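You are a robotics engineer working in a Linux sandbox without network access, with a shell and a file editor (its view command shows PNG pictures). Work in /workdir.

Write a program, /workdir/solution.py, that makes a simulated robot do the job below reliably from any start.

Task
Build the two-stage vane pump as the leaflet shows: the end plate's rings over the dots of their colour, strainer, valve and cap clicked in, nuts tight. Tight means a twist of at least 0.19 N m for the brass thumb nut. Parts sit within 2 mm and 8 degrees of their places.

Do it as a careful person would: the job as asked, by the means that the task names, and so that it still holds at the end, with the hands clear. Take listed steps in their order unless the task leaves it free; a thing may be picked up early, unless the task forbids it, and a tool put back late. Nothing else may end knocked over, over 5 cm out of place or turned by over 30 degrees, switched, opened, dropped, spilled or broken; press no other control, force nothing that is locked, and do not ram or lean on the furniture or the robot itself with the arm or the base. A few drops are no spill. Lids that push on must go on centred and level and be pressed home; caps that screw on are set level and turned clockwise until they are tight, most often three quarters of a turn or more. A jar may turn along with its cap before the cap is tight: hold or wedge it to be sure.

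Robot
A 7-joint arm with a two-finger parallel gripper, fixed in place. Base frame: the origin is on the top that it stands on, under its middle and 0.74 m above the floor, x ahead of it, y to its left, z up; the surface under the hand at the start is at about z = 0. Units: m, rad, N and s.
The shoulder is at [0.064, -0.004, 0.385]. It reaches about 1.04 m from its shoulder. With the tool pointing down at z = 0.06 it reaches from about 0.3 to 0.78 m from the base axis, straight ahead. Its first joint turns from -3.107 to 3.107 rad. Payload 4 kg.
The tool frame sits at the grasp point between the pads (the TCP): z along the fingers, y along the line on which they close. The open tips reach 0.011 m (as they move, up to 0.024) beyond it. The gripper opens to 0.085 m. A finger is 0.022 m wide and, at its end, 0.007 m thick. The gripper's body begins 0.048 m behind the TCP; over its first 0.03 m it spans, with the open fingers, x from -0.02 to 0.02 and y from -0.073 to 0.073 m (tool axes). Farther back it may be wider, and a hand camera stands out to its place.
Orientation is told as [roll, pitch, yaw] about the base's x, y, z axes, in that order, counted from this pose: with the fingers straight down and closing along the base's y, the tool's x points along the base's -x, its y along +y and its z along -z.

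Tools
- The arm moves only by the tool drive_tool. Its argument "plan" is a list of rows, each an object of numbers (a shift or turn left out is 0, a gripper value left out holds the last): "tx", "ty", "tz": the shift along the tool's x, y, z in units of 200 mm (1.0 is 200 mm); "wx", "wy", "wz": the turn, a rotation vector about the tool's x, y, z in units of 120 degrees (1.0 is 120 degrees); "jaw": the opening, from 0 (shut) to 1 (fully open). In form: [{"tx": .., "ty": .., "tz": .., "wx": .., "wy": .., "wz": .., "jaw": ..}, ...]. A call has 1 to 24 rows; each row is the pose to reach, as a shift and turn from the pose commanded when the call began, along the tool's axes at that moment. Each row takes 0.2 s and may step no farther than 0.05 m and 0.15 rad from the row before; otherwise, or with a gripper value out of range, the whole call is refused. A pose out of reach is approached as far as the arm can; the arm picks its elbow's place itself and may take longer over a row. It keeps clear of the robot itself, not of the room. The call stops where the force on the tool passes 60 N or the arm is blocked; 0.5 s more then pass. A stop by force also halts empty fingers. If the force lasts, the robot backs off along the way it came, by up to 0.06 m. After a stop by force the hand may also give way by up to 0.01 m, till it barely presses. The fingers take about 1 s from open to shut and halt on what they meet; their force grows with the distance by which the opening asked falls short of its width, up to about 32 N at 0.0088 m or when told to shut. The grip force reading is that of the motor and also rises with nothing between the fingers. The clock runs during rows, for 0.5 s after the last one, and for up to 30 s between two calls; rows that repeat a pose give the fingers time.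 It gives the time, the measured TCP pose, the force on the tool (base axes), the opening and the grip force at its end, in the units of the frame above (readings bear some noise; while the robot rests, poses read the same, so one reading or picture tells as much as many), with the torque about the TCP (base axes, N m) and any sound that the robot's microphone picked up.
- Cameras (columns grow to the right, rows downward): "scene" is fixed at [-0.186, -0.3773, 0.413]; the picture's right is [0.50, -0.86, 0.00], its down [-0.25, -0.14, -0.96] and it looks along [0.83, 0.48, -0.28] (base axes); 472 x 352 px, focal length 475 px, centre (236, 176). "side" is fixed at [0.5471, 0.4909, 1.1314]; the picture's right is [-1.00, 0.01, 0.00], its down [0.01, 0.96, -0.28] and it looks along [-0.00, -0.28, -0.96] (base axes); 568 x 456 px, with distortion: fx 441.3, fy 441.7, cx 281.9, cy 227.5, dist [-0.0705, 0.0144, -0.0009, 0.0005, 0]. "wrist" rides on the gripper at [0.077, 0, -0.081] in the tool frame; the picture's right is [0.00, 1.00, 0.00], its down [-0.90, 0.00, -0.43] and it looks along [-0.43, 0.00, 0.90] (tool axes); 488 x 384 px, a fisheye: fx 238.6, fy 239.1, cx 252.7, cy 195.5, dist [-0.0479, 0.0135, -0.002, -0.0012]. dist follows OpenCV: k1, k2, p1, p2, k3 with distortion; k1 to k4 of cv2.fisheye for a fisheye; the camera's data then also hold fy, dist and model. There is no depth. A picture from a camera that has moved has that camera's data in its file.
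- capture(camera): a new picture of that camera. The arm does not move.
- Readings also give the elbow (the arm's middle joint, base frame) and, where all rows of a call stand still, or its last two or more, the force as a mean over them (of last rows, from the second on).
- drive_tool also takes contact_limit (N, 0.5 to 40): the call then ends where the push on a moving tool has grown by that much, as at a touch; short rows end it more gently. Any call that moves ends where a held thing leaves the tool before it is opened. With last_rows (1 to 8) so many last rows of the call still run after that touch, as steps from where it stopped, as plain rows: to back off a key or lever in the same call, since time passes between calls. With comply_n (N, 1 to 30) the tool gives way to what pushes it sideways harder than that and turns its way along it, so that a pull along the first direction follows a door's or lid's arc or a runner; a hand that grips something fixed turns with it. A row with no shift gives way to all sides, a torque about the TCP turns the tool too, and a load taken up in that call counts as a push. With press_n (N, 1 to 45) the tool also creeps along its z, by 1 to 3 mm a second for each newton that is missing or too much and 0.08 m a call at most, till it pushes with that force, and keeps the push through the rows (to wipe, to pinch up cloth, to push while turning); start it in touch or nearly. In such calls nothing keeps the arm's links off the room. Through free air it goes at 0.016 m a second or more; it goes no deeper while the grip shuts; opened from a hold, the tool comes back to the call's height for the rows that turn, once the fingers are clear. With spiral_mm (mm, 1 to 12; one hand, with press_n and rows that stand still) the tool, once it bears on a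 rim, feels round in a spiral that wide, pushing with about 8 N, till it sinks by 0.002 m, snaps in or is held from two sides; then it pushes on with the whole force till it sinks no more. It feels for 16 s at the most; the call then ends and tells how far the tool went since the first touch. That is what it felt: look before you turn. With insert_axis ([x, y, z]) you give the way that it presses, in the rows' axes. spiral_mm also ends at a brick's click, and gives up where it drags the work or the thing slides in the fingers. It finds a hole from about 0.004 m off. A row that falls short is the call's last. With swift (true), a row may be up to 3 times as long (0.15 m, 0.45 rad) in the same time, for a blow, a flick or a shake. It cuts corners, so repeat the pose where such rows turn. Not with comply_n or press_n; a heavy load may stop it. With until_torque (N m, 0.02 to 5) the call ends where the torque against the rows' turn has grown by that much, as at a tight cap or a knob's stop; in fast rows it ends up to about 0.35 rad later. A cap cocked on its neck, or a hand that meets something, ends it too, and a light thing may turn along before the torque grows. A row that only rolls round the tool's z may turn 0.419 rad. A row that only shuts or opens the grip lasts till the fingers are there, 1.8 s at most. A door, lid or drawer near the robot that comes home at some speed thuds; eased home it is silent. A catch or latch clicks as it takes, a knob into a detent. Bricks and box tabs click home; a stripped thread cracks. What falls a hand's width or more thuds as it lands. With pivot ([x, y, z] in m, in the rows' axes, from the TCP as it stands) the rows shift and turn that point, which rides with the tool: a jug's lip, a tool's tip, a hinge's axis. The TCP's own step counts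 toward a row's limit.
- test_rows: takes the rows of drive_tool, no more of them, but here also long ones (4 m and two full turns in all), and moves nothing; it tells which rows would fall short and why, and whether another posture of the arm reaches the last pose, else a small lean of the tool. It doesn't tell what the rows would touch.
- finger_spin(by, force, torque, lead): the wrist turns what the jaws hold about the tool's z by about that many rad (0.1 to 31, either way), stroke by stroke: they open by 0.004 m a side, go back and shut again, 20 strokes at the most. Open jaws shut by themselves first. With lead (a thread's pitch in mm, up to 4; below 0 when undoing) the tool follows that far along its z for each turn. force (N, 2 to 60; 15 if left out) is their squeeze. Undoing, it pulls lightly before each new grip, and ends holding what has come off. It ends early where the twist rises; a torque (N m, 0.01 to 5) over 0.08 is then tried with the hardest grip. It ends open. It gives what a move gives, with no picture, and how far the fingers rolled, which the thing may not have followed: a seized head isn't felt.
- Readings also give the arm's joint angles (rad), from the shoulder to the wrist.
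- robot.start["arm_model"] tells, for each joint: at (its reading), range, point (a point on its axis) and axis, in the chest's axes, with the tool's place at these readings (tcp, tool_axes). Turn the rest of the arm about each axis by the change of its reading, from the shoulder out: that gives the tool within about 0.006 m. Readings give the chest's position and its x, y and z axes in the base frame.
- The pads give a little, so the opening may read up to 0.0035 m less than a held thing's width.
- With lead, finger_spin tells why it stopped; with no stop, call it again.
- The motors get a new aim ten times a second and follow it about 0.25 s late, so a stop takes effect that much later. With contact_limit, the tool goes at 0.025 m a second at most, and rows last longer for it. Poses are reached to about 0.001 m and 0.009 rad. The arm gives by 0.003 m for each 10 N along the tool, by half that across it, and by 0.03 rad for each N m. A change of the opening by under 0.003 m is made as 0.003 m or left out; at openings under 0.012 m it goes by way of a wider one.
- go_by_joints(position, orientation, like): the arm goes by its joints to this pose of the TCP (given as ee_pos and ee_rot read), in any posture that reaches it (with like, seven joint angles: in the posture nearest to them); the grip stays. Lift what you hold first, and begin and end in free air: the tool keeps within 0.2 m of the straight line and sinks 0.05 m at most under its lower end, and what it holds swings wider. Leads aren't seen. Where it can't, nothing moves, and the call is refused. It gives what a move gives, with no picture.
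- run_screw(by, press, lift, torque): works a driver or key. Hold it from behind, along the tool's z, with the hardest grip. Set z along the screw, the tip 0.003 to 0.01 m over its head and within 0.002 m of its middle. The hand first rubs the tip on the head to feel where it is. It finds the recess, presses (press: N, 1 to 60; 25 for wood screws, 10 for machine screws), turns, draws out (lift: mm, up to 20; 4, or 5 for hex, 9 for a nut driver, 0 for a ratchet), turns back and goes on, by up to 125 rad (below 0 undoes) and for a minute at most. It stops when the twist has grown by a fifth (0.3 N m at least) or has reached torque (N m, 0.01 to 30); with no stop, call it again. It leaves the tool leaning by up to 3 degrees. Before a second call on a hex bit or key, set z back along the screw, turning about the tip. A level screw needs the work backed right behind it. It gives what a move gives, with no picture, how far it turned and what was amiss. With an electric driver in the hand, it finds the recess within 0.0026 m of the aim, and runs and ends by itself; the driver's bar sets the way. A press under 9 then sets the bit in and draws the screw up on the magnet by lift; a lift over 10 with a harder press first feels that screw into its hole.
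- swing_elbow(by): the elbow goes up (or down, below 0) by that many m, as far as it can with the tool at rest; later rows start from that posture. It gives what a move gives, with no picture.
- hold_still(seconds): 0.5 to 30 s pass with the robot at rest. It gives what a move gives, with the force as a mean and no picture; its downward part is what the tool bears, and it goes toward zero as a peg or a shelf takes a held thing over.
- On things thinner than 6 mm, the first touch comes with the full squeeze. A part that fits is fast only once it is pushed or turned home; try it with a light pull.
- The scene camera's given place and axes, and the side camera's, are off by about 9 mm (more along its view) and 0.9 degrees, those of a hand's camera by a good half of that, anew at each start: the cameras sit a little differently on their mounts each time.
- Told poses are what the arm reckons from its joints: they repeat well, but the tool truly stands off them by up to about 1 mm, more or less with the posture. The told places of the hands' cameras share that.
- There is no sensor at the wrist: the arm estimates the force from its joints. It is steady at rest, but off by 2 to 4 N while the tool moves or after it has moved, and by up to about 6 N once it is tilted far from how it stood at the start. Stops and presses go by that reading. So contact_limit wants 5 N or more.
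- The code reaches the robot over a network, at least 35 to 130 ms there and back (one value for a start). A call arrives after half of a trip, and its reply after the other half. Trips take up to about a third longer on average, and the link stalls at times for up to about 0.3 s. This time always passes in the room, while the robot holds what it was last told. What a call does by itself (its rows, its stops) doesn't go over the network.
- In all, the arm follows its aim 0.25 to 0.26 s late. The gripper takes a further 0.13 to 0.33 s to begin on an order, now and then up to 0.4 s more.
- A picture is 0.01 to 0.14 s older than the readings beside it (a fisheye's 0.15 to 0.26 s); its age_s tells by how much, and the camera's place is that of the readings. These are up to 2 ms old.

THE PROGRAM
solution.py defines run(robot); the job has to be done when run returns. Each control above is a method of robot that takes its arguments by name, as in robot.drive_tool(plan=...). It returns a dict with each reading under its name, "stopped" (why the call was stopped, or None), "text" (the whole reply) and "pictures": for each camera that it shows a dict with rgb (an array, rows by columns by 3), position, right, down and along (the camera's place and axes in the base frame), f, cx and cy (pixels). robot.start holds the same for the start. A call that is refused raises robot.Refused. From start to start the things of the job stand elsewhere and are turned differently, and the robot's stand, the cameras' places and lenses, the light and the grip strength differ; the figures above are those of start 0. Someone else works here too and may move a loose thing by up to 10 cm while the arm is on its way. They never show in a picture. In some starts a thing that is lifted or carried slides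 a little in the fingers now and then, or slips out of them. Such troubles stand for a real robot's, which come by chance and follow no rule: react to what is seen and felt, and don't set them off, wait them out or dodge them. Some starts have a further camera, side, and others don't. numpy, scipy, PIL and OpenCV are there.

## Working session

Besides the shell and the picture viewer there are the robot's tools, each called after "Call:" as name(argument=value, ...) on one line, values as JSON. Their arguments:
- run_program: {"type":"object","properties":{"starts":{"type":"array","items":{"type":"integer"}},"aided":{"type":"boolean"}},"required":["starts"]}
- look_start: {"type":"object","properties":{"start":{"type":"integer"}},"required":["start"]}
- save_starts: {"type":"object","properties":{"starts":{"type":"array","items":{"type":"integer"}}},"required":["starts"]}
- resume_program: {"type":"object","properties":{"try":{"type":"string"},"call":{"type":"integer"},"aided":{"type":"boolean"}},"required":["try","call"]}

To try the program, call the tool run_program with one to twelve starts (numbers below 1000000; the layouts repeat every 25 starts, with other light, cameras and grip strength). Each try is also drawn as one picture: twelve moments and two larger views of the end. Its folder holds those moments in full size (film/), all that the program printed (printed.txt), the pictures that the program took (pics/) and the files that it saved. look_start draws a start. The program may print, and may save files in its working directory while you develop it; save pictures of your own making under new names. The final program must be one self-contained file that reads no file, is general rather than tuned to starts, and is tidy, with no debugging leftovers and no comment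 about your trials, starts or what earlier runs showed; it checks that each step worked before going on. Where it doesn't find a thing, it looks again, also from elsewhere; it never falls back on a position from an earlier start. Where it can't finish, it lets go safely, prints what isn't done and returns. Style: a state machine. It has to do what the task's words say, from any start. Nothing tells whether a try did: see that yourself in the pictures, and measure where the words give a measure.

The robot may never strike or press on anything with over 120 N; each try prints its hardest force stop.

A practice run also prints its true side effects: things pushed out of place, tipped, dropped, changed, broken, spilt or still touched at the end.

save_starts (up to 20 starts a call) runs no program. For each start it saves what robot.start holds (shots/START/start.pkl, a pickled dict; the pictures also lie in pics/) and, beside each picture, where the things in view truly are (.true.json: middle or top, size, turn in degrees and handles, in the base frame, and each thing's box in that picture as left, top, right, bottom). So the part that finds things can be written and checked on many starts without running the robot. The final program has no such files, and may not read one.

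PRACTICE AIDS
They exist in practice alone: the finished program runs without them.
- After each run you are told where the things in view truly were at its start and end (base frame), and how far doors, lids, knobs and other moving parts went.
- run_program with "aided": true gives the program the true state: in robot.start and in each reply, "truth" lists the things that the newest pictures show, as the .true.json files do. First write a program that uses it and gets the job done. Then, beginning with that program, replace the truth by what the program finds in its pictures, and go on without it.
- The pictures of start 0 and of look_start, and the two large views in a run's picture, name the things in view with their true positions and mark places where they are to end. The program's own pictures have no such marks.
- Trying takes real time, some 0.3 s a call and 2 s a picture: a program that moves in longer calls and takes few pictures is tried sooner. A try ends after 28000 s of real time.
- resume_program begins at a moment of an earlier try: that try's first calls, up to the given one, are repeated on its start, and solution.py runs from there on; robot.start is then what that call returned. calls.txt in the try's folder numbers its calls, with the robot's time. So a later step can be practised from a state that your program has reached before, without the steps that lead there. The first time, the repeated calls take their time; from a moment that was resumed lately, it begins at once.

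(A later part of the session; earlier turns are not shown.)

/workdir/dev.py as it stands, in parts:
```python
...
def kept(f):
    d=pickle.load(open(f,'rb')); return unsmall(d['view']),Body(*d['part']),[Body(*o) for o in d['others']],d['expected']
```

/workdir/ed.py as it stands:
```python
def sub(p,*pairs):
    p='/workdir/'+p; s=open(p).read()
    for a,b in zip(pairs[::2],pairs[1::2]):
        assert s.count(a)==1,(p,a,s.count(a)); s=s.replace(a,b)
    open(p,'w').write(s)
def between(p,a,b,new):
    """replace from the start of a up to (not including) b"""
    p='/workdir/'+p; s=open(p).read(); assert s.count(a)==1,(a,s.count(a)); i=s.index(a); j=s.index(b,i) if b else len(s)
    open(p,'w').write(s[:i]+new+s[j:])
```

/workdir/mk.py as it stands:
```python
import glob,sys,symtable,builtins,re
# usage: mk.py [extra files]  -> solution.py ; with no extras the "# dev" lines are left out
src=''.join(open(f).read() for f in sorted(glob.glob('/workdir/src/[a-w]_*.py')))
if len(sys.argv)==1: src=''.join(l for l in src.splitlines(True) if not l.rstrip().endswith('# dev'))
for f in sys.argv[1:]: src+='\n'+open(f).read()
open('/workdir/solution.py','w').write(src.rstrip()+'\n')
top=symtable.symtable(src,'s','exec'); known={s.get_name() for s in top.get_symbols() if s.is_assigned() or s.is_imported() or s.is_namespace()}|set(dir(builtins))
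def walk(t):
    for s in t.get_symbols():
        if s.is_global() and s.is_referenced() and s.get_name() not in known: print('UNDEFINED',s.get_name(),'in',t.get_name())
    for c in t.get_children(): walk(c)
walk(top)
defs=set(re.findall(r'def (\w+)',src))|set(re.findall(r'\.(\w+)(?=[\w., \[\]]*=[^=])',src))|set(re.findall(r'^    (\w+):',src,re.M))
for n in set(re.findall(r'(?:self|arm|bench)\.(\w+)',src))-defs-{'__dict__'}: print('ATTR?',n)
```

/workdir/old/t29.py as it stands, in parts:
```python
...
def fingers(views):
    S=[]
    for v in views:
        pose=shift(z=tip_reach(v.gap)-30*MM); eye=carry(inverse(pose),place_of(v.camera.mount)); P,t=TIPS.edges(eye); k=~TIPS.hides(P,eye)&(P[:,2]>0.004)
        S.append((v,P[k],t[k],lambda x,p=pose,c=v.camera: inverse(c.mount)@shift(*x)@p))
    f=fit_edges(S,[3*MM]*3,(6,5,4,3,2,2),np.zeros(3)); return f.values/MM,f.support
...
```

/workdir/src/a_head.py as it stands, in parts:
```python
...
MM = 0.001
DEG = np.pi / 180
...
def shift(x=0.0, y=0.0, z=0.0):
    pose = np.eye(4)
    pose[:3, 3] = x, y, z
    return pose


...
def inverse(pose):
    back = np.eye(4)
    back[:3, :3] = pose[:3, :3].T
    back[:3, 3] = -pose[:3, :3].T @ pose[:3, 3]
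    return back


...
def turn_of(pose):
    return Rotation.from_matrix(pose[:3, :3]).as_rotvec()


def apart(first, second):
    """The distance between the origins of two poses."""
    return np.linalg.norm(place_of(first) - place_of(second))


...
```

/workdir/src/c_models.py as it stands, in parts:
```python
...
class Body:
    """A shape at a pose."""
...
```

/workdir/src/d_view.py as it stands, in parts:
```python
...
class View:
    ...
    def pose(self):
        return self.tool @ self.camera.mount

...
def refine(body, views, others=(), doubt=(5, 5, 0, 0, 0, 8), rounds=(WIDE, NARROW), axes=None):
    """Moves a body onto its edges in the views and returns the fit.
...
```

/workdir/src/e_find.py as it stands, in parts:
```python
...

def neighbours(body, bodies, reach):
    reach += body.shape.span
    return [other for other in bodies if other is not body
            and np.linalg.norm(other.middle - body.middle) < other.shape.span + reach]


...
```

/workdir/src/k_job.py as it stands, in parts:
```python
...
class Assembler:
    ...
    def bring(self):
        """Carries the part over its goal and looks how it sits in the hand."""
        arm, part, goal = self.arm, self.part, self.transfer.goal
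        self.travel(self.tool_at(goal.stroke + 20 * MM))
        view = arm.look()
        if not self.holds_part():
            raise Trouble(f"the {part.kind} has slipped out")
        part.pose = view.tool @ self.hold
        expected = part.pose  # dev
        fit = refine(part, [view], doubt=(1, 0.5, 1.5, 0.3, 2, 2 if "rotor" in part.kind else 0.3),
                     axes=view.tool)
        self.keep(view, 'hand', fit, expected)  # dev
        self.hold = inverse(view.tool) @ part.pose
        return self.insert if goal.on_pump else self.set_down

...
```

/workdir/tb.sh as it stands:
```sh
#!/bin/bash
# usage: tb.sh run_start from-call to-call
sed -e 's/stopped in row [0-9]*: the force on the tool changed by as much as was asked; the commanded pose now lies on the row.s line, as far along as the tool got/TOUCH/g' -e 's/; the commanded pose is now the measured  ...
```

View /workdir/v/kv.png

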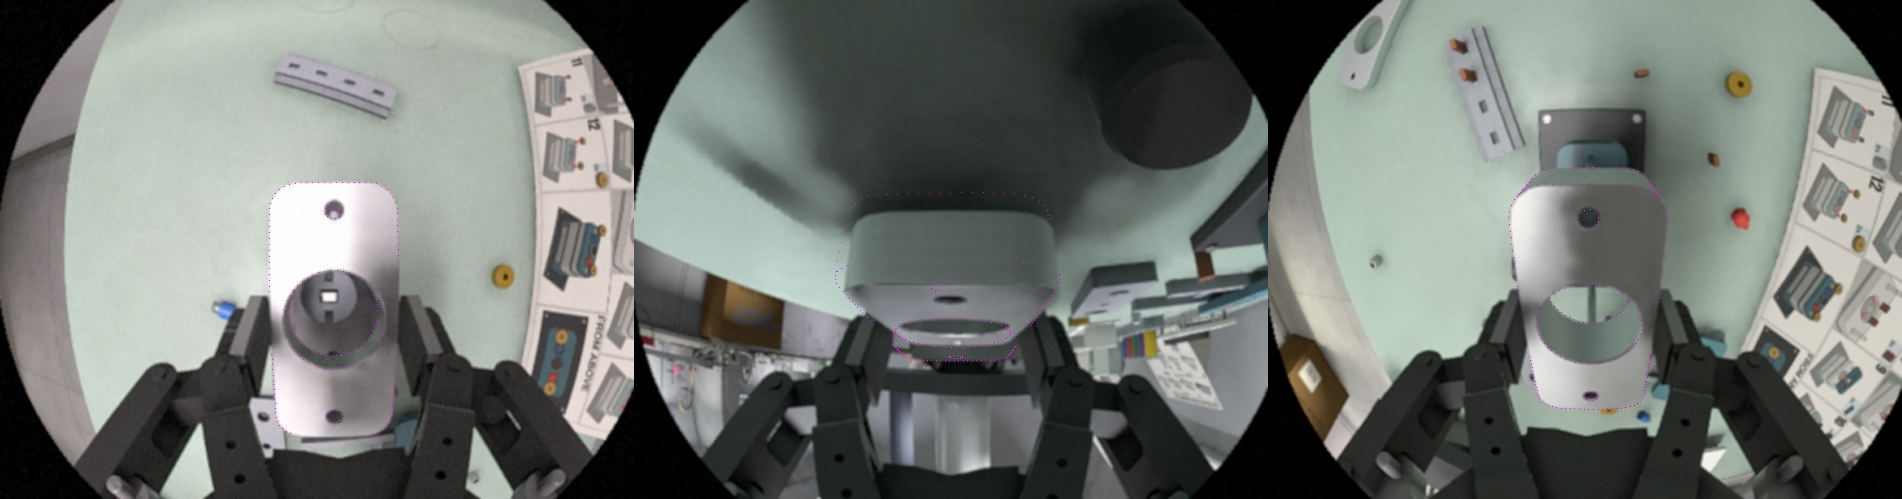

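```bash
cd /workdir && export OMP_NUM_THREADS=1; cat > p1.py <<'E'
from ed import *
sub('src/e_find.py','''def neighbours(body''','''def locate_in_hand(kind, hold, view):
    """A held part's pose in the tool frame, which is about the hold unless the part has slid.

    Only a large part shows enough of itself to tell that it has slid far along the fingers.
    """
    doubt = (1, 0.5, 1.5, 0.3, 2, 2 if "rotor" in kind else 0.3)
    part = Body(kind, view.tool @ hold)
    fit = refine(part, [view], doubt=doubt, axes=view.tool)
    if fit.count > 150 and fit.support < 0.5:
        slid = Body(kind, view.tool @ shift(z=7 * MM) @ hold)
        if refine(slid, [view], doubt=doubt, axes=view.tool).support > fit.support + 0.15:
            part = slid
    return inverse(view.tool) @ part.pose


def neighbours(body''')
between('src/k_job.py','''        part.pose = view.tool @ self.hold
        expected''','''        return self.insert if goal.on_pump''','''        expected = view.tool @ self.hold  # dev
        self.hold = locate_in_hand(part.kind, self.hold, view)
        part.pose = view.tool @ self.hold
        self.keep(view, 'hand', refine(Body(part.kind, part.pose), [view], doubt=(0.1,) * 6, rounds=((1.5,),)), expected)  # dev
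''')
E
python3 p1.py; cat > t76.py <<'E'
from dev import *
n=0
for f in sorted(glob.glob('runs/04[0-9]_*/k/*_hand_*.pkl')):
    if not any(k in f for k in ('stator','plate','rotor','cap')): continue
    v,p,o,e=kept(f); h=locate_in_hand(p.kind,inverse(v.tool)@e,v); b=Body(p.kind,v.tool@h); n+=1
    if apart(b.pose,p.pose)>0.5*MM: print(f[5:],((b.middle-Body(p.kind,e).middle)@v.tool[:3,:3]/MM).round(1),(turn_of(b.pose@inverse(e))@v.tool[:3,:3]/DEG).round(1))
print(n)
E
time python3 t76.py
```

```text
044_start64/k/0098_hand_tall_stator.pkl [ 0.5 -0.5  9.9] [-0.   0.3 -0. ]
044_start64/k/0117_hand_tall_stator.pkl [ 1.3 -0.9 10. ] [-0.  -1.6  0. ]
046_start82/k/0216_hand_short_stator.pkl [-4.6 -0.  10.4] [ 0.1 -1.1 -0.2]
302
real	0m19.345s
user	0m17.554s
sys	0m1.152s
```

```bash
cd /workdir && python3 mk.py && wc -l solution.py && awk 'length>100' solution.py | head; python3 -m pyflakes solution.py 2>/dev/null | head; grep -n "# " solution.py | grep -v "^\S*# ---" | grep -iv "^\([0-9]*\):# [A-Z]" | cut -c1-140 | head -70; python3 mk.py x_tab.py x_dev.py
```

```text
ATTR? astype
2423 solution.py
449:LENS_REACH = 1.02          # rad off the axis up to which the fisheye gives a usable picture
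451:        "brass": (166, 0.45)}   # each paint's hue (degrees) and its least strength
733:WORK_AREA = (0.62, 0.36)    # things are looked for so far along and across the base
734:WHOLE_BENCH = (0.62, 0.48)  # and so far when one of them is lost
1188:WRIST_SPARE = np.array([0.1, 0.04, 0.12])   # plans keep so far inside the last three joints' limits
1189:STIFFNESS = 3.3 / MM    # N/m, against a push from below
1190:SPLAY = 0.65            # such a push moves the tool outwards by this times its give and outreach
1191:CARRY_PACE = 11 * MM    # in a row
1423:PERCHES = ((0.6, 1.3), (0.2, 1.5))      # shoulder and elbow angles that hold the wrist high
1596:HOVER = 55 * MM            # the hand stands so far over a grasp while it looks
1597:TIP_CLEAR = 1.2 * MM       # the fingertips keep so far over what a part rests on
1598:SPIN_COVER = 0.5           # the least share of its grip zone by which a part is screwed down
1606:    margin: float       # the room round the hand
1607:    sideways: float     # the most that it leans out of the arm's plane (a sine)
1608:    cover: float        # the least share of the part's grip zone that is between the pads
1609:    skew: float = 0.0   # how far the closing jaws may have to turn a vane
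1633:    lean: float = 67 * DEG      # the most that the hand may lean there
1635:    spun: bool = False          # the part must lie on the tool's axis
1652:    hook: np.ndarray            # the tool's pose in the bore, relative to the stator's place
1848:HEADROOM = 0.27         # nothing on the bench stands higher than this
1849:MOST_TROUBLES = 9       # at one step
1850:MOST_PLANS = 24         # for one step
1851:FEEL_FORCE = 10         # N, while a part feels for its hole
1853:CLICK_FORCE = 30        # N, in the grip
1854:PUSH_FORCE = 40         # N, with the fingertips
1855:NUT_TORQUE = 0.24       # N m
1856:THREAD_PITCH = 1.0      # mm
1867:    entry: float        # where it meets the shaft, the studs or its hole
1868:    deck: float         # the top of the stack under the fingers
1869:    fall: float = 0.0   # it is let go so far over its seat
1903:        self.walls = []         # planes that the hand stays in front of
1905:        self.floor = HEADROOM   # all that isn't known lies below this height
1907:        self.views = []         # pictures kept for the camera's calibration
1909:        self.area = WORK_AREA   # what a survey covers
1910:        self.things = []        # what lies on the bench
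1911:        self.unchecked = []     # those things of which it isn't known whether they can stay
1912:        self.clutter = []       # points on things that have no model
1913:        self.bumps = []         # grasps of the present step at which the hand met something
1914:        self.built = []         # what sits on the base
1918:        self.hold = None        # the held part's pose in the tool frame
1919:        self.fastened = False   # whether the present part was felt to go home
1933:    # ----- what is known -----
1976:    # ----- moving and looking -----
2039:    # ----- states that find things -----
2118:    # ----- states that move a part -----
2257:        is_flat = part.skin[:, 2].max() - part.bottom < 6 * MM     # then feel for what it lies on
2380:    # ----- states that get out of trouble -----
ATTR? astype
```

Call:
run_program(starts=[84,85,86,87,88,89,90,91,92,93])

```text
start 84: the program ran to its end; ended at 1415 s after 570 calls; force stops 0; side effects: none; picture: runs/047_start84/film.png
truly, at the start (base frame, m): tall stator middle [0.716, 0.233, 0.015], turned 176.0 degrees; tall rotor middle [0.48, 0.289, 0.015], turned 11.0 degrees; middle plate middle [0.412, 0.024, 0.016], turned -131.0 degrees; short stator middle [0.841, 0.436, 0.009], turned -49.0 degrees; short rotor middle [0.82, 0.349, 0.009], turned 120.0 degrees; short vane middle [0.454, 0.118, 0.009], turned -93.0 degrees; end plate middle [0.479, -0.035, 0.017], turned -131.0 degrees; steel spacer middle [0.593, 0.152, 0.008], turned -166.0 degrees; steel spacer middle [0.341, 0.045, 0.008], turned 148.0 degrees; inlet strainer middle [0.419, -0.118, 0.009], turned 34.0 degrees; exhaust valve middle [0.309, 0.199, 0.009], turned -115.0 degrees; shaft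 cap middle [0.587, -0.09, 0.009], turned 45.0 degrees; brass thumb nut middle [0.506, -0.2, 0.007], turned -88.0 degrees; brass thumb nut middle [0.294, -0.025, 0.007], turned 164.0 degrees; valve holder middle [0.382, 0.127, 0.006], turned -135.0 degrees; plate rest middle [0.445, -0.005, 0.006], turned -131.0 degrees
truly, at the end (base frame, m): tall stator middle [0.558, 0.205, 0.053], turned -135.0 degrees; tall rotor middle [0.557, 0.207, 0.053], turned 44.0 degrees; middle plate middle [0.558, 0.204, 0.072], turned -135.0 degrees; short stator middle [0.559, 0.205, 0.085], turned 45.0 degrees; short rotor middle [0.557, 0.207, 0.085], turned -135.0 degrees; end plate middle [0.559, 0.205, 0.099], turned -135.0 degrees; steel spacer middle [0.592, 0.238, 0.112], turned -88.0 degrees; steel spacer middle [0.526, 0.173, 0.112], turned 178.0 degrees; inlet strainer middle [0.577, 0.223, 0.107], turned -158.0 degrees; exhaust valve middle [0.541, 0.186, 0.107], turned -101.0 degrees; shaft cap middle [0.559, 0.205, 0.108], turned 46.0 degrees; brass thumb nut middle [0.526, 0.172, 0.127], turned -51.0 degrees; brass thumb nut middle [0.591, 0.237, 0.127], turned 167.0 degrees; valve holder middle [0.382, 0.127, 0.006], turned -135.0 degrees; plate rest middle [0.445, -0.005, 0.006], turned -131.0 degrees; yellow vial middle [0.284, -0.168, 0.037], turned -135.0 degrees

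start 85: the program ran to its end; ended at 1616 s after 665 calls; force stops 0; side effects: none; picture: runs/047_start85/film.png
truly, at the start (base frame, m): tall stator middle [0.483, 0.318, 0.015], turned 175.0 degrees; tall rotor middle [0.716, 0.294, 0.015], turned 129.0 degrees; tall vane middle [0.693, 0.369, 0.023], turned -151.0 degrees; tall vane middle [0.667, 0.354, 0.023], turned -151.0 degrees; middle plate middle [0.454, 0.014, 0.016], turned -131.0 degrees; short stator middle [0.83, 0.308, 0.009], turned -142.0 degrees; short rotor middle [0.853, 0.446, 0.009], turned 10.0 degrees; short vane middle [0.784, 0.434, 0.009], turned 90.0 degrees; short vane middle [0.62, 0.149, 0.009], turned -51.0 degrees; end plate middle [0.522, -0.045, 0.017], turned -131.0 degrees; steel spacer middle [0.356, 0.253, 0.008], turned 107.0 degrees; steel spacer middle [0.29, 0.097, 0.008], turned -132.0 degrees; inlet strainer middle [0.327, 0.15, 0.009], turned -111.0 degrees; exhaust valve middle [0.595, 0.086, 0.009], turned -115.0 degrees; shaft cap middle [0.418, 0.235, 0.009], turned -166.0 degrees; brass thumb nut middle [0.675, 0.083, 0.007], turned -118.0 degrees
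truly, at the end (base frame, m): tall stator middle [0.559, 0.205, 0.053], turned -135.0 degrees; tall rotor middle [0.557, 0.207, 0.053], turned -135.0 degrees; tall vane middle [0.547, 0.196, 0.053], turned 45.0 degrees; tall vane middle [0.569, 0.218, 0.053], turned -135.0 degrees; middle plate middle [0.559, 0.205, 0.072], turned -135.0 degrees; short stator middle [0.558, 0.205, 0.085], turned -135.0 degrees; short rotor middle [0.557, 0.207, 0.085], turned 45.0 degrees; short vane middle [0.546, 0.196, 0.085], turned 45.0 degrees; short vane middle [0.567, 0.217, 0.085], turned 42.0 degrees; end plate middle [0.558, 0.205, 0.099], turned -135.0 degrees; steel spacer middle [0.591, 0.237, 0.112], turned 106.0 degrees; steel spacer middle [0.526, 0.172, 0.112], turned -117.0 degrees; inlet strainer middle [0.577, 0.223, 0.107], turned -141.0 degrees; exhaust valve middle [0.54, 0.186, 0.107], turned 33.0 degrees; shaft cap middle [0.558, 0.205, 0.108], turned -150.0 degrees; brass thumb nut middle [0.591, 0.237, 0.127], turned -128.0 degrees
approach: the tall stator isn't where it was

start 86: the program ran to its end; ended at 1513 s after 626 calls; force stops 0; side effects: none; picture: runs/047_start86/film.png
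truly, at the start (base frame, m): tall stator middle [0.736, 0.279, 0.015], turned -93.0 degrees; tall rotor middle [0.645, 0.127, 0.015], turned -173.0 degrees; tall vane middle [0.679, 0.406, 0.023], turned -152.0 degrees; tall vane middle [0.652, 0.392, 0.023], turned -152.0 degrees; middle plate middle [0.448, 0.065, 0.016], turned -156.0 degrees; short stator middle [0.749, 0.497, 0.009], turned 56.0 degrees; short rotor middle [0.807, 0.412, 0.009], turned -73.0 degrees; short vane middle [0.544, 0.116, 0.009], turned -50.0 degrees; short vane middle [0.517, 0.336, 0.009], turned 42.0 degrees; end plate middle [0.485, -0.017, 0.017], turned -156.0 degrees; steel spacer middle [0.418, 0.309, 0.008], turned -121.0 degrees; steel spacer middle [0.32, -0.018, 0.008], turned 71.0 degrees; inlet strainer middle [0.691, 0.196, 0.009], turned -152.0 degrees; exhaust valve middle [0.488, 0.286, 0.009], turned -134.0 degrees; shaft cap middle [0.231, 0.09, 0.009], turned -63.0 degrees; brass thumb nut middle [0.458, 0.201, 0.007], turned -21.0 degrees
truly, at the end (base frame, m): tall stator middle [0.559, 0.205, 0.053], turned -135.0 degrees; tall rotor middle [0.557, 0.207, 0.053], turned -135.0 degrees; tall vane middle [0.547, 0.196, 0.053], turned 44.0 degrees; tall vane middle [0.568, 0.217, 0.053], turned -136.0 degrees; middle plate middle [0.559, 0.205, 0.072], turned -135.0 degrees; short stator middle [0.559, 0.205, 0.085], turned 45.0 degrees; short rotor middle [0.557, 0.207, 0.085], turned 45.0 degrees; short vane middle [0.568, 0.218, 0.085], turned 45.0 degrees; short vane middle [0.547, 0.196, 0.085], turned 44.0 degrees; end plate middle [0.558, 0.205, 0.099], turned -135.0 degrees; steel spacer middle [0.591, 0.238, 0.112], turned -121.0 degrees;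 steel spacer middle [0.526, 0.172, 0.112], turned 117.0 degrees; inlet strainer middle [0.577, 0.223, 0.107], turned 56.0 degrees; exhaust valve middle [0.54, 0.186, 0.107], turned -139.0 degrees; shaft cap middle [0.558, 0.205, 0.108], turned -47.0 degrees; brass thumb nut middle [0.591, 0.237, 0.127], turned 16.0 degrees
bring: the arm was stopped on its way

start 87: the program ran to its end; ended at 1426 s after 606 calls; force stops 0; side effects: none; picture: runs/047_start87/film.png
truly, at the start (base frame, m): tall stator middle [0.688, 0.171, 0.015], turned -107.0 degrees; tall rotor middle [0.72, 0.469, 0.015], turned 172.0 degrees; tall vane middle [0.773, 0.356, 0.023], turned -159.0 degrees; tall vane middle [0.745, 0.345, 0.023], turned -159.0 degrees; middle plate middle [0.442, 0.041, 0.016], turned -130.0 degrees; short stator middle [0.847, 0.277, 0.009], turned 77.0 degrees; short rotor middle [0.64, 0.421, 0.009], turned -157.0 degrees; short vane middle [0.447, 0.197, 0.009], turned -164.0 degrees; short vane middle [0.555, 0.085, 0.009], turned -89.0 degrees; end plate middle [0.511, -0.017, 0.017], turned -130.0 degrees; steel spacer middle [0.387, -0.082, 0.008], turned -84.0 degrees; steel spacer middle [0.352, 0.315, 0.008], turned 179.0 degrees; inlet strainer middle [0.6, 0.371, 0.009], turned 33.0 degrees; exhaust valve middle [0.627, 0.303, 0.009], turned -15.0 degrees; shaft cap middle [0.516, 0.438, 0.009], turned 82.0 degrees; brass thumb nut middle [0.502, -0.162, 0.007], turned 179.0 degrees
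truly, at the end (base frame, m): tall stator middle [0.559, 0.205, 0.053], turned -135.0 degrees; tall rotor middle [0.557, 0.206, 0.053], turned 45.0 degrees; tall vane middle [0.547, 0.196, 0.053], turned -135.0 degrees; tall vane middle [0.568, 0.218, 0.053], turned -136.0 degrees; middle plate middle [0.559, 0.205, 0.072], turned -135.0 degrees; short stator middle [0.559, 0.205, 0.085], turned 45.0 degrees; short rotor middle [0.557, 0.207, 0.085], turned -134.0 degrees; short vane middle [0.567, 0.217, 0.085], turned -135.0 degrees; short vane middle [0.547, 0.196, 0.085], turned -137.0 degrees; end plate middle [0.559, 0.205, 0.099], turned -135.0 degrees; steel spacer middle [0.527, 0.172, 0.112], turned -25.0 degrees; steel spacer middle [0.591, 0.237, 0.112], turned 179.0 degrees; inlet strainer middle [0.577, 0.223, 0.107], turned 44.0 degrees; exhaust valve middle [0.541, 0.186, 0.107], turned 35.0 degrees; shaft cap middle [0.559, 0.205, 0.108], turned 83.0 degrees; brass thumb nut middle [0.526, 0.172, 0.127], turned -140.0 degrees

start 88: the program ran to its end; ended at 1994 s after 864 calls; force stops 0; side effects: none; picture: runs/047_start88/film.png
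truly, at the start (base frame, m): tall stator middle [0.563, 0.039, 0.015], turned 119.0 degrees; tall rotor middle [0.307, 0.196, 0.015], turned 59.0 degrees; tall vane middle [0.514, 0.316, 0.023], turned -140.0 degrees; tall vane middle [0.491, 0.297, 0.023], turned -140.0 degrees; middle plate middle [0.367, -0.064, 0.016], turned -137.0 degrees; short stator middle [0.755, 0.273, 0.009], turned -45.0 degrees; short rotor middle [0.33, 0.115, 0.009], turned 161.0 degrees; short vane middle [0.607, 0.186, 0.009], turned -73.0 degrees; short vane middle [0.559, 0.255, 0.009], turned -63.0 degrees; end plate middle [0.429, -0.129, 0.017], turned -137.0 degrees; steel spacer middle [0.321, -0.174, 0.008], turned 111.0 degrees; steel spacer middle [0.26, 0.066, 0.008], turned -135.0 degrees; inlet strainer middle [0.347, 0.01, 0.009], turned -51.0 degrees; exhaust valve middle [0.149, -0.075, 0.009], turned 93.0 degrees; shaft cap middle [0.441, -0.005, 0.013], turned -133.0 degrees; brass thumb nut middle [0.487, -0.015, 0.007], turned 39.0 degrees
truly, at the end (base frame, m): tall stator middle [0.453, 0.099, 0.053], turned -135.0 degrees; tall rotor middle [0.451, 0.101, 0.053], turned 45.0 degrees; tall vane middle [0.441, 0.09, 0.053], turned -135.0 degrees; tall vane middle [0.462, 0.111, 0.053], turned -135.0 degrees; middle plate middle [0.453, 0.099, 0.072], turned -135.0 degrees; short stator middle [0.453, 0.099, 0.085], turned 45.0 degrees; short rotor middle [0.451, 0.1, 0.085], turned -134.0 degrees; short vane middle [0.462, 0.112, 0.085], turned -135.0 degrees; short vane middle [0.441, 0.09, 0.085], turned 48.0 degrees; end plate middle [0.453, 0.099, 0.099], turned -135.0 degrees; steel spacer middle [0.42, 0.067, 0.112], turned -174.0 degrees;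 steel spacer middle [0.485, 0.132, 0.112], turned -121.0 degrees; inlet strainer middle [0.471, 0.118, 0.107], turned -136.0 degrees; exhaust valve middle [0.435, 0.081, 0.107], turned -108.0 degrees; shaft cap middle [0.453, 0.099, 0.108], turned -17.0 degrees; brass thumb nut middle [0.485, 0.131, 0.127], turned 34.0 degrees
approach: the short stator isn't where it was
grasp: the short stator didn't come up
bring: the arm was stopped on its way
grasp: the short vane didn't come up

start 89: the program ran to its end; ended at 1375 s after 545 calls; force stops 0; side effects: none; picture: runs/047_start89/film.png
truly, at the start (base frame, m): tall stator middle [0.696, 0.283, 0.015], turned -36.0 degrees; tall rotor middle [0.343, 0.262, 0.015], turned 124.0 degrees; tall vane middle [0.552, 0.353, 0.023], turned -117.0 degrees; tall vane middle [0.538, 0.326, 0.023], turned -117.0 degrees; middle plate middle [0.425, 0.023, 0.016], turned -156.0 degrees; short stator middle [0.507, 0.468, 0.009], turned 19.0 degrees; short rotor middle [0.801, 0.434, 0.009], turned 115.0 degrees; short vane middle [0.635, 0.224, 0.009], turned 145.0 degrees; short vane middle [0.631, 0.126, 0.009], turned 60.0 degrees; end plate middle [0.461, -0.059, 0.017], turned -156.0 degrees; steel spacer middle [0.339, 0.157, 0.008], turned 12.0 degrees; steel spacer middle [0.3, 0.311, 0.008], turned 75.0 degrees; inlet strainer middle [0.352, -0.11, 0.009], turned -93.0 degrees; exhaust valve middle [0.618, 0.06, 0.009], turned -93.0 degrees; shaft cap middle [0.435, 0.175, 0.013], turned 42.0 degrees; brass thumb nut middle [0.698, 0.162, 0.007], turned -152.0 degrees
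truly, at the end (base frame, m): tall stator middle [0.523, 0.17, 0.053], turned 45.0 degrees; tall rotor middle [0.521, 0.172, 0.053], turned 45.0 degrees; tall vane middle [0.511, 0.161, 0.053], turned -134.0 degrees; tall vane middle [0.531, 0.182, 0.053], turned -135.0 degrees; middle plate middle [0.523, 0.17, 0.072], turned -135.0 degrees; short stator middle [0.523, 0.17, 0.085], turned 45.0 degrees; short rotor middle [0.522, 0.172, 0.085], turned -135.0 degrees; short vane middle [0.511, 0.161, 0.085], turned -132.0 degrees; short vane middle [0.532, 0.182, 0.085], turned 45.0 degrees; end plate middle [0.523, 0.17, 0.099], turned -135.0 degrees; steel spacer middle [0.556, 0.203, 0.112], turned 27.0 degrees; steel spacer middle [0.491, 0.138, 0.112], turned 75.0 degrees; inlet strainer middle [0.542, 0.188, 0.107], turned -135.0 degrees; exhaust valve middle [0.505, 0.151, 0.108], turned -115.0 degrees; shaft cap middle [0.523, 0.17, 0.108], turned -108.0 degrees; brass thumb nut middle [0.556, 0.202, 0.127], turned -161.0 degrees

start 90: the program ran to its end; ended at 1483 s after 621 calls; force stops 0; side effects: none; picture: runs/047_start90/film.png
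truly, at the start (base frame, m): tall stator middle [0.521, 0.473, 0.015], turned 54.0 degrees; tall rotor middle [0.337, 0.264, 0.015], turned 156.0 degrees; tall vane middle [0.688, 0.392, 0.023], turned -109.0 degrees; tall vane middle [0.678, 0.363, 0.023], turned -109.0 degrees; middle plate middle [0.377, 0.009, 0.016], turned -136.0 degrees; short stator middle [0.673, 0.542, 0.009], turned -153.0 degrees; short rotor middle [0.774, 0.492, 0.009], turned -139.0 degrees; short vane middle [0.52, 0.054, 0.009], turned -166.0 degrees; end plate middle [0.439, -0.056, 0.017], turned -136.0 degrees; steel spacer middle [0.222, 0.157, 0.008], turned 53.0 degrees; steel spacer middle [0.211, 0.114, 0.008], turned 133.0 degrees; inlet strainer middle [0.425, 0.336, 0.009], turned 104.0 degrees; exhaust valve middle [0.65, 0.237, 0.009], turned -88.0 degrees; shaft cap middle [0.561, 0.121, 0.009], turned 83.0 degrees; brass thumb nut middle [0.339, -0.136, 0.007], turned -34.0 degrees; brass thumb nut middle [0.241, 0.255, 0.007], turned 145.0 degrees
truly, at the end (base frame, m): tall stator middle [0.488, 0.204, 0.053], turned 45.0 degrees; tall vane middle [0.475, 0.196, 0.053], turned 46.0 degrees; tall vane middle [0.497, 0.217, 0.053], turned -139.0 degrees; middle plate middle [0.488, 0.205, 0.072], turned -135.0 degrees; short stator middle [0.488, 0.205, 0.085], turned -135.0 degrees; short rotor middle [0.487, 0.207, 0.085], turned -135.0 degrees; end plate middle [0.488, 0.205, 0.099], turned -135.0 degrees; steel spacer middle [0.521, 0.237, 0.112], turned 53.0 degrees; steel spacer middle [0.456, 0.172, 0.112], turned 147.0 degrees; inlet strainer middle [0.507, 0.223, 0.107], turned 56.0 degrees; exhaust valve middle [0.47, 0.186, 0.107], turned -122.0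 degrees; shaft cap middle [0.488, 0.205, 0.108], turned 109.0 degrees; brass thumb nut middle [0.455, 0.172, 0.127], turned 6.0 degrees; brass thumb nut middle [0.52, 0.237, 0.127], turned 92.0 degrees; valve holder middle [0.311, 0.127, 0.006], turned -135.0 degrees; plate rest middle [0.408, -0.024, 0.006], turned -136.0 degrees
approach: the short rotor isn't where it was

start 91: the program ran to its end; ended at 1465 s after 592 calls; force stops 0; side effects: none; picture: runs/047_start91/film.png
truly, at the start (base frame, m): tall stator middle [0.661, 0.154, 0.015], turned 41.0 degrees; tall rotor middle [0.413, 0.246, 0.015], turned -91.0 degrees; tall vane middle [0.667, 0.411, 0.023], turned -140.0 degrees; tall vane middle [0.644, 0.392, 0.023], turned -140.0 degrees; middle plate middle [0.399, 0.021, 0.016], turned -129.0 degrees; short stator middle [0.902, 0.177, 0.009], turned -45.0 degrees; short rotor middle [0.729, 0.379, 0.009], turned 113.0 degrees; short vane middle [0.675, 0.087, 0.009], turned 146.0 degrees; end plate middle [0.469, -0.036, 0.017], turned -129.0 degrees; steel spacer middle [0.305, -0.063, 0.008], turned -120.0 degrees; steel spacer middle [0.463, 0.1, 0.008], turned 75.0 degrees; inlet strainer middle [0.483, 0.227, 0.009], turned 105.0 degrees; exhaust valve middle [0.595, 0.01, 0.009], turned -9.0 degrees; shaft cap middle [0.545, 0.271, 0.011], turned -131.0 degrees; brass thumb nut middle [0.274, 0.199, 0.007], turned -120.0 degrees; brass thumb nut middle [0.391, -0.162, 0.007], turned 123.0 degrees
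truly, at the end (base frame, m): tall stator middle [0.523, 0.17, 0.053], turned 45.0 degrees; tall rotor middle [0.521, 0.171, 0.053], turned -135.0 degrees; tall vane middle [0.511, 0.161, 0.053], turned 45.0 degrees; tall vane middle [0.532, 0.182, 0.053], turned -137.0 degrees; middle plate middle [0.523, 0.17, 0.072], turned -135.0 degrees; short stator middle [0.523, 0.17, 0.085], turned 45.0 degrees; short rotor middle [0.522, 0.172, 0.085], turned 42.0 degrees; short vane middle [0.532, 0.181, 0.085], turned -140.0 degrees; end plate middle [0.523, 0.17, 0.099], turned -135.0 degrees; steel spacer middle [0.49, 0.138, 0.112], turned -59.0 degrees; steel spacer middle [0.556, 0.203, 0.112], turned -149.0 degrees; inlet strainer middle [0.542, 0.189, 0.107], turned -111.0 degrees; exhaust valve middle [0.505, 0.152, 0.107], turned 40.0 degrees; shaft cap middle [0.523, 0.17, 0.108], turned -24.0 degrees; brass thumb nut middle [0.556, 0.202, 0.127], turned -158.0 degrees; brass thumb nut middle [0.491, 0.137, 0.127], turned 160.0 degrees

start 92: the program ran to its end; ended at 1391 s after 545 calls; force stops 0; side effects: none; picture: runs/047_start92/film.png
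truly, at the start (base frame, m): tall stator middle [0.46, 0.396, 0.015], turned -170.0 degrees; tall rotor middle [0.456, 0.192, 0.015], turned 51.0 degrees; tall vane middle [0.641, 0.356, 0.023], turned -130.0 degrees; tall vane middle [0.622, 0.333, 0.023], turned -130.0 degrees; middle plate middle [0.397, 0.001, 0.016], turned -103.0 degrees; short stator middle [0.759, 0.351, 0.009], turned -65.0 degrees; short rotor middle [0.605, 0.484, 0.009], turned 26.0 degrees; short vane middle [0.896, 0.39, 0.009], turned 50.0 degrees; end plate middle [0.485, -0.019, 0.017], turned -103.0 degrees; steel spacer middle [0.57, 0.082, 0.008], turned 16.0 degrees; steel spacer middle [0.183, 0.128, 0.008], turned 139.0 degrees; inlet strainer middle [0.663, 0.114, 0.009], turned 78.0 degrees; exhaust valve middle [0.375, 0.221, 0.009], turned 10.0 degrees; shaft cap middle [0.619, 0.057, 0.009], turned 140.0 degrees; brass thumb nut middle [0.473, -0.178, 0.007], turned -23.0 degrees; brass thumb nut middle [0.356, -0.117, 0.007], turned -86.0 degrees
truly, at the end (base frame, m): tall stator middle [0.524, 0.17, 0.053], turned -135.0 degrees; tall rotor middle [0.522, 0.171, 0.053], turned 42.0 degrees; tall vane middle [0.703, 0.199, 0.003], turned 6.0 degrees; tall vane middle [0.533, 0.182, 0.053], turned -136.0 degrees; middle plate middle [0.397, 0.001, 0.016], turned -103.0 degrees; short stator middle [0.759, 0.351, 0.009], turned -65.0 degrees; short rotor middle [0.605, 0.484, 0.009], turned 26.0 degrees; short vane middle [0.896, 0.39, 0.009], turned 50.0 degrees; short vane middle [0.645, 0.197, 0.009], turned 4.0 degrees; end plate middle [0.485, -0.019, 0.017], turned -103.0 degrees; steel spacer middle [0.57, 0.082, 0.008], turned 16.0 degrees; steel spacer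 middle [0.183, 0.128, 0.008], turned 139.0 degrees; inlet strainer middle [0.663, 0.114, 0.009], turned 78.0 degrees; exhaust valve middle [0.375, 0.221, 0.009], turned 10.0 degrees; shaft cap middle [0.619, 0.057, 0.009], turned 140.0 degrees; brass thumb nut middle [0.473, -0.178, 0.007], turned -23.0 degrees
check: the tall vane isn't in its place
insert: the tall vane doesn't go in
insert: the tall vane doesn't go in
insert: the tall vane doesn't go in
insert: the tall vane doesn't go in
insert: the tall vane doesn't go in
insert: the tall vane doesn't go in
insert: the tall vane doesn't go in
insert: the tall vane doesn't go in
insert: the tall vane doesn't go in
insert: the tall vane doesn't go in
Not done: tall vane, tall vane, middle plate, short rotor, short stator, short vane, short vane, end plate, cap, valve, strainer, spacer, spacer, nut, nut

start 93: the program ran to its end; ended at 1573 s after 630 calls; force stops 0; side effects: none; picture: runs/047_start93/film.png
truly, at the start (base frame, m): tall stator middle [0.588, 0.464, 0.015], turned -46.0 degrees; tall rotor middle [0.893, 0.154, 0.015], turned 22.0 degrees; tall vane middle [0.472, 0.363, 0.023], turned -130.0 degrees; tall vane middle [0.452, 0.34, 0.023], turned -130.0 degrees; middle plate middle [0.35, -0.012, 0.016], turned -127.0 degrees; short stator middle [0.738, 0.277, 0.009], turned -123.0 degrees; short rotor middle [0.711, 0.445, 0.009], turned 158.0 degrees; end plate middle [0.423, -0.066, 0.017], turned -127.0 degrees; steel spacer middle [0.243, 0.085, 0.008], turned -167.0 degrees; steel spacer middle [0.249, -0.084, 0.008], turned 82.0 degrees; inlet strainer middle [0.559, 0.034, 0.009], turned -135.0 degrees; exhaust valve middle [0.393, -0.185, 0.009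], turned 79.0 degrees; shaft cap middle [0.381, 0.225, 0.009], turned -113.0 degrees; brass thumb nut middle [0.461, -0.141, 0.007], turned -7.0 degrees; brass thumb nut middle [0.501, 0.066, 0.007], turned -94.0 degrees; valve holder middle [0.311, 0.057, 0.006], turned -135.0 degrees
truly, at the end (base frame, m): tall stator middle [0.488, 0.135, 0.053], turned 45.0 degrees; tall rotor middle [0.486, 0.136, 0.053], turned 45.0 degrees; tall vane middle [0.476, 0.125, 0.053], turned -135.0 degrees; tall vane middle [0.497, 0.146, 0.053], turned -135.0 degrees; middle plate middle [0.488, 0.135, 0.072], turned -135.0 degrees; short stator middle [0.488, 0.134, 0.085], turned -135.0 degrees; short rotor middle [0.486, 0.136, 0.085], turned -135.0 degrees; end plate middle [0.488, 0.134, 0.099], turned -135.0 degrees; steel spacer middle [0.521, 0.166, 0.112], turned -152.0 degrees; steel spacer middle [0.456, 0.102, 0.112], turned 157.0 degrees; inlet strainer middle [0.506, 0.153, 0.107], turned -120.0 degrees; exhaust valve middle [0.47, 0.116, 0.107], turned -108.0 degrees; shaft cap middle [0.488, 0.134, 0.108], turned -98.0 degrees; brass thumb nut middle [0.455, 0.102, 0.127], turned 16.0 degrees; brass thumb nut middle [0.52, 0.167, 0.127], turned -58.0 degrees; valve holder middle [0.311, 0.057, 0.006], turned -135.0 degrees
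approach: there is no free way
```

```bash
cd /workdir && ls && ./tb.sh 047_start92 90 260 | cut -c1-200 | head -150
```

```text
an.py
bases.json
dev.py
e1.py
ed.py
exp.py
flip.pkl
flip2.pkl
kv.py
lg.sh
lib0.py
mk.py
off.json
old
p1.py
pics
pl.sh
runs
sheet.py
shots
slide.pkl
solution.py
src
start0
t1.py
t15.py
t2.py
t33.py
t34.py
t40.py
t41.py
t42.py
t43.py
t44.py
t45.py
t46.py
t47.py
t48.py
t49.py
t50.py
t51.py
t52.py
t53.py
t60.py
t61.py
t62.py
t63.py
t64.py
t70.py
t71.py
t72.py
t73.py
t74.py
t75.py
t76.py
tb.sh
tr.py
v
x_aid.py
x_col2.py
x_dev.py
x_drop.py
x_leg.py
x_roll.py
x_tab.py
 [90 184s] gripped 54.0/53.8 36.7 [-0.12 -0. 25.23] [-1.2 -2.2 1.7]
 [96 195s] hand tall stator sup 0.57 n 218 [ 0.3 0.1 -0.5] [ 0. -0.3 0. ] 
 [99 198s] settled [ 0.2 -0.3 99.5] [-1.1 -1.7 -3.2]
 [100 203s] down [-1. 0.5 0.8] [-1.3 -2.5 3.7] 
 [105 210s] seat tall stator sup 0.80 n 245 merit 0.44 [-0.1 0. 0.2] [-0. 0. -0.5] 
 [105 210s] empty tall vane sup 0.68 n 33 merit 0.00
choose [105 210s real 700 cpu 135] tall vane
 [105 210s] plan tall vane hold [-4. 0. 41.41] up [-0. 0. -1.] True 0.023
 [110 217s] shown 0.89 1
 [110 217s] hover tall vane sup 0.70 n 88 merit 0.50 [ 0.9 0.5 -0. ] [ 0. -0. 0.9] 
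 [113 223s] gripped 5.3/4.9 34.8 [-3.8 0. 42.38] [-1.1 -2.3 0.5]
 [119 235s] hand tall vane sup 0.45 n 13 [ 0.2 -0. 0.4] [ 0. -0.3 -0. ] 
 [121 238s] settled [ 0. -0.3 18.6] [-2. -2.3 0.3]
 [122 239s] down [-0.1 0.3 -0.5] [-3.5 -2.6 0.2] 
 [127 245s] seat tall vane sup 0.00 n 0 merit 0.00 [0. 0. 0.] [0. 0. 0.] 
 [136 266s] seat tall vane sup 0.50 n 111 merit 0.07 [ 0.4 -0.1 0.4] [ 0. -0. 0.2] 
 [136 266s] TROUBLE the tall vane isn't in its place 
survey [139 269s real 728 cpu 138] tall vane
 [178 335s] surveyed 13 missing ['tall vane'] ['spacer 0.28 standing']
choose [178 335s real 854 cpu 188] tall vane
 [178 335s] plan tall vane hold [-4. 0. 41.41] up [-0. 0. -1.] True 0.023
 [182 373s] shown 0.93 1
 [182 373s] hover tall vane sup 0.60 n 102 merit 0.35 [ 0.7 -0.2 -0. ] [-0. 0. -0.7] 
 [185 379s] gripped 4.9/4.9 33.8 [-4.11 0. 41.04] [-1.7 -3.7 0. ]
 [191 390s] hand tall vane sup 0.32 n 8 [-0. -0. -0.] [-0. -0. 0.] 
 [192 392s] settled [-0.2 -0.2 18.9] [-2.1 -2.7 0.7]
 [193 393s] down [-0.3 0.2 16.7] [-2.4 -1.5 1.8] TOUCH
 [195 411s] spiral [ 3.2 0.4 16.4] [ 0. -0.5 4.2] 
 [196 412s] down [ 3.1 0.4 16.6] [ 0.9 -0.2 3.1] TOUCH
 [198 430s] spiral [ 0.1 0.4 15.9] [ 0.5 -1.9 2.5] 
 [199 432s] down [ 0.2 0.2 16. ] [ 0. -2. 3.2] TOUCH
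 [201 450s] spiral [-1.2 2.1 15.9] [-4.1 -1.4 2.2] 
 [202 451s] down [-2.1 2.7 15.9] [-1.8 -1.3 2. ] TOUCH
 [204 469s] spiral [-0.6 1. 15.8] [ 2.4 -3.2 3.8] 
 [204 469s] TROUBLE the tall vane doesn't go in 
put_away [205 470s real 947 cpu 193] tall vane
 [209 478s] hand tall vane sup 0.45 n 7 [-0. -0. -0.1] [ 0. -0.1 -0. ] 
 [211 481s] set down 1.3087776179710324 [-1.2 -1.4 1.6]
choose [213 483s real 954 cpu 193] tall vane
 [213 483s] plan tall vane hold [-3.98 0.02 40.91] up [-0. -0. -1.] True 0.023
 [217 487s] hover tall vane sup 0.90 n 109 merit 0.68 [ 1.3 -0.7 -0. ] [-0. 0. -0.5] 
 [220 492s] gripped 5.3/4.9 34.0 [-4.13 0. 40.48] [-1.5 -3. 0.1]
 [225 499s] hand tall vane sup 0.31 n 9 [ 0.4 -0. 0.5] [ 0. 0.2 -0. ] 
 [229 503s] settled [-0.2 0. 18.8] [-1.4 -1.4 1.3]
 [230 505s] down [-0.3 0.3 13.8] [-1.2 -0.6 3.1] TOUCH
 [232 523s] spiral [-2.9 1.3 13.9] [-3.3 -4.4 2.9] 
 [233 524s] down [-3. 1.6 14.2] [-3.1 -4.2 1.7] TOUCH
 [235 542s] spiral [-1.9 -2.2 13.6] [-1.2 -4.4 2.8] 
 [236 543s] down [-1.9 -3.5 14.1] [-2.4 -2.9 3.8] TOUCH
 [238 561s] spiral [ 1. -8.1 13.5] [-0.4 -3.2 3.4] 
 [239 562s] down [ 2. -9.5 14. ] [-1.9 -3.2 1.7] TOUCH
 [241 573s] spiral [ 2.2 -8.1 14.3] [-2.1 -2.1 -0.3] 
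 [241 573s] TROUBLE the tall vane doesn't go in 
put_away [242 574s real 1019 cpu 194] tall vane
 [246 582s] hand tall vane sup 0.14 n 7 [-0.3 -0. -0.5] [ 0. -0.3 -0. ] 
 [249 586s] set down -0.08876787187912794 [-3.5 -0.8 2.2]
choose [251 589s real 1026 cpu 194] tall vane
 [251 589s] plan tall vane hold [-3.98 0.02 40.91] up [-0. -0. -1.] True 0.023
 [255 592s] hover tall vane sup 0.82 n 109 merit 0.62 [ 1.4 -0.1 -0. ] [-0. 0. -0.] 
 [259 598s] gripped 4.9/4.9 33.7 [-4. 0. 41.] [-1.5 -3.1 0.6]
```

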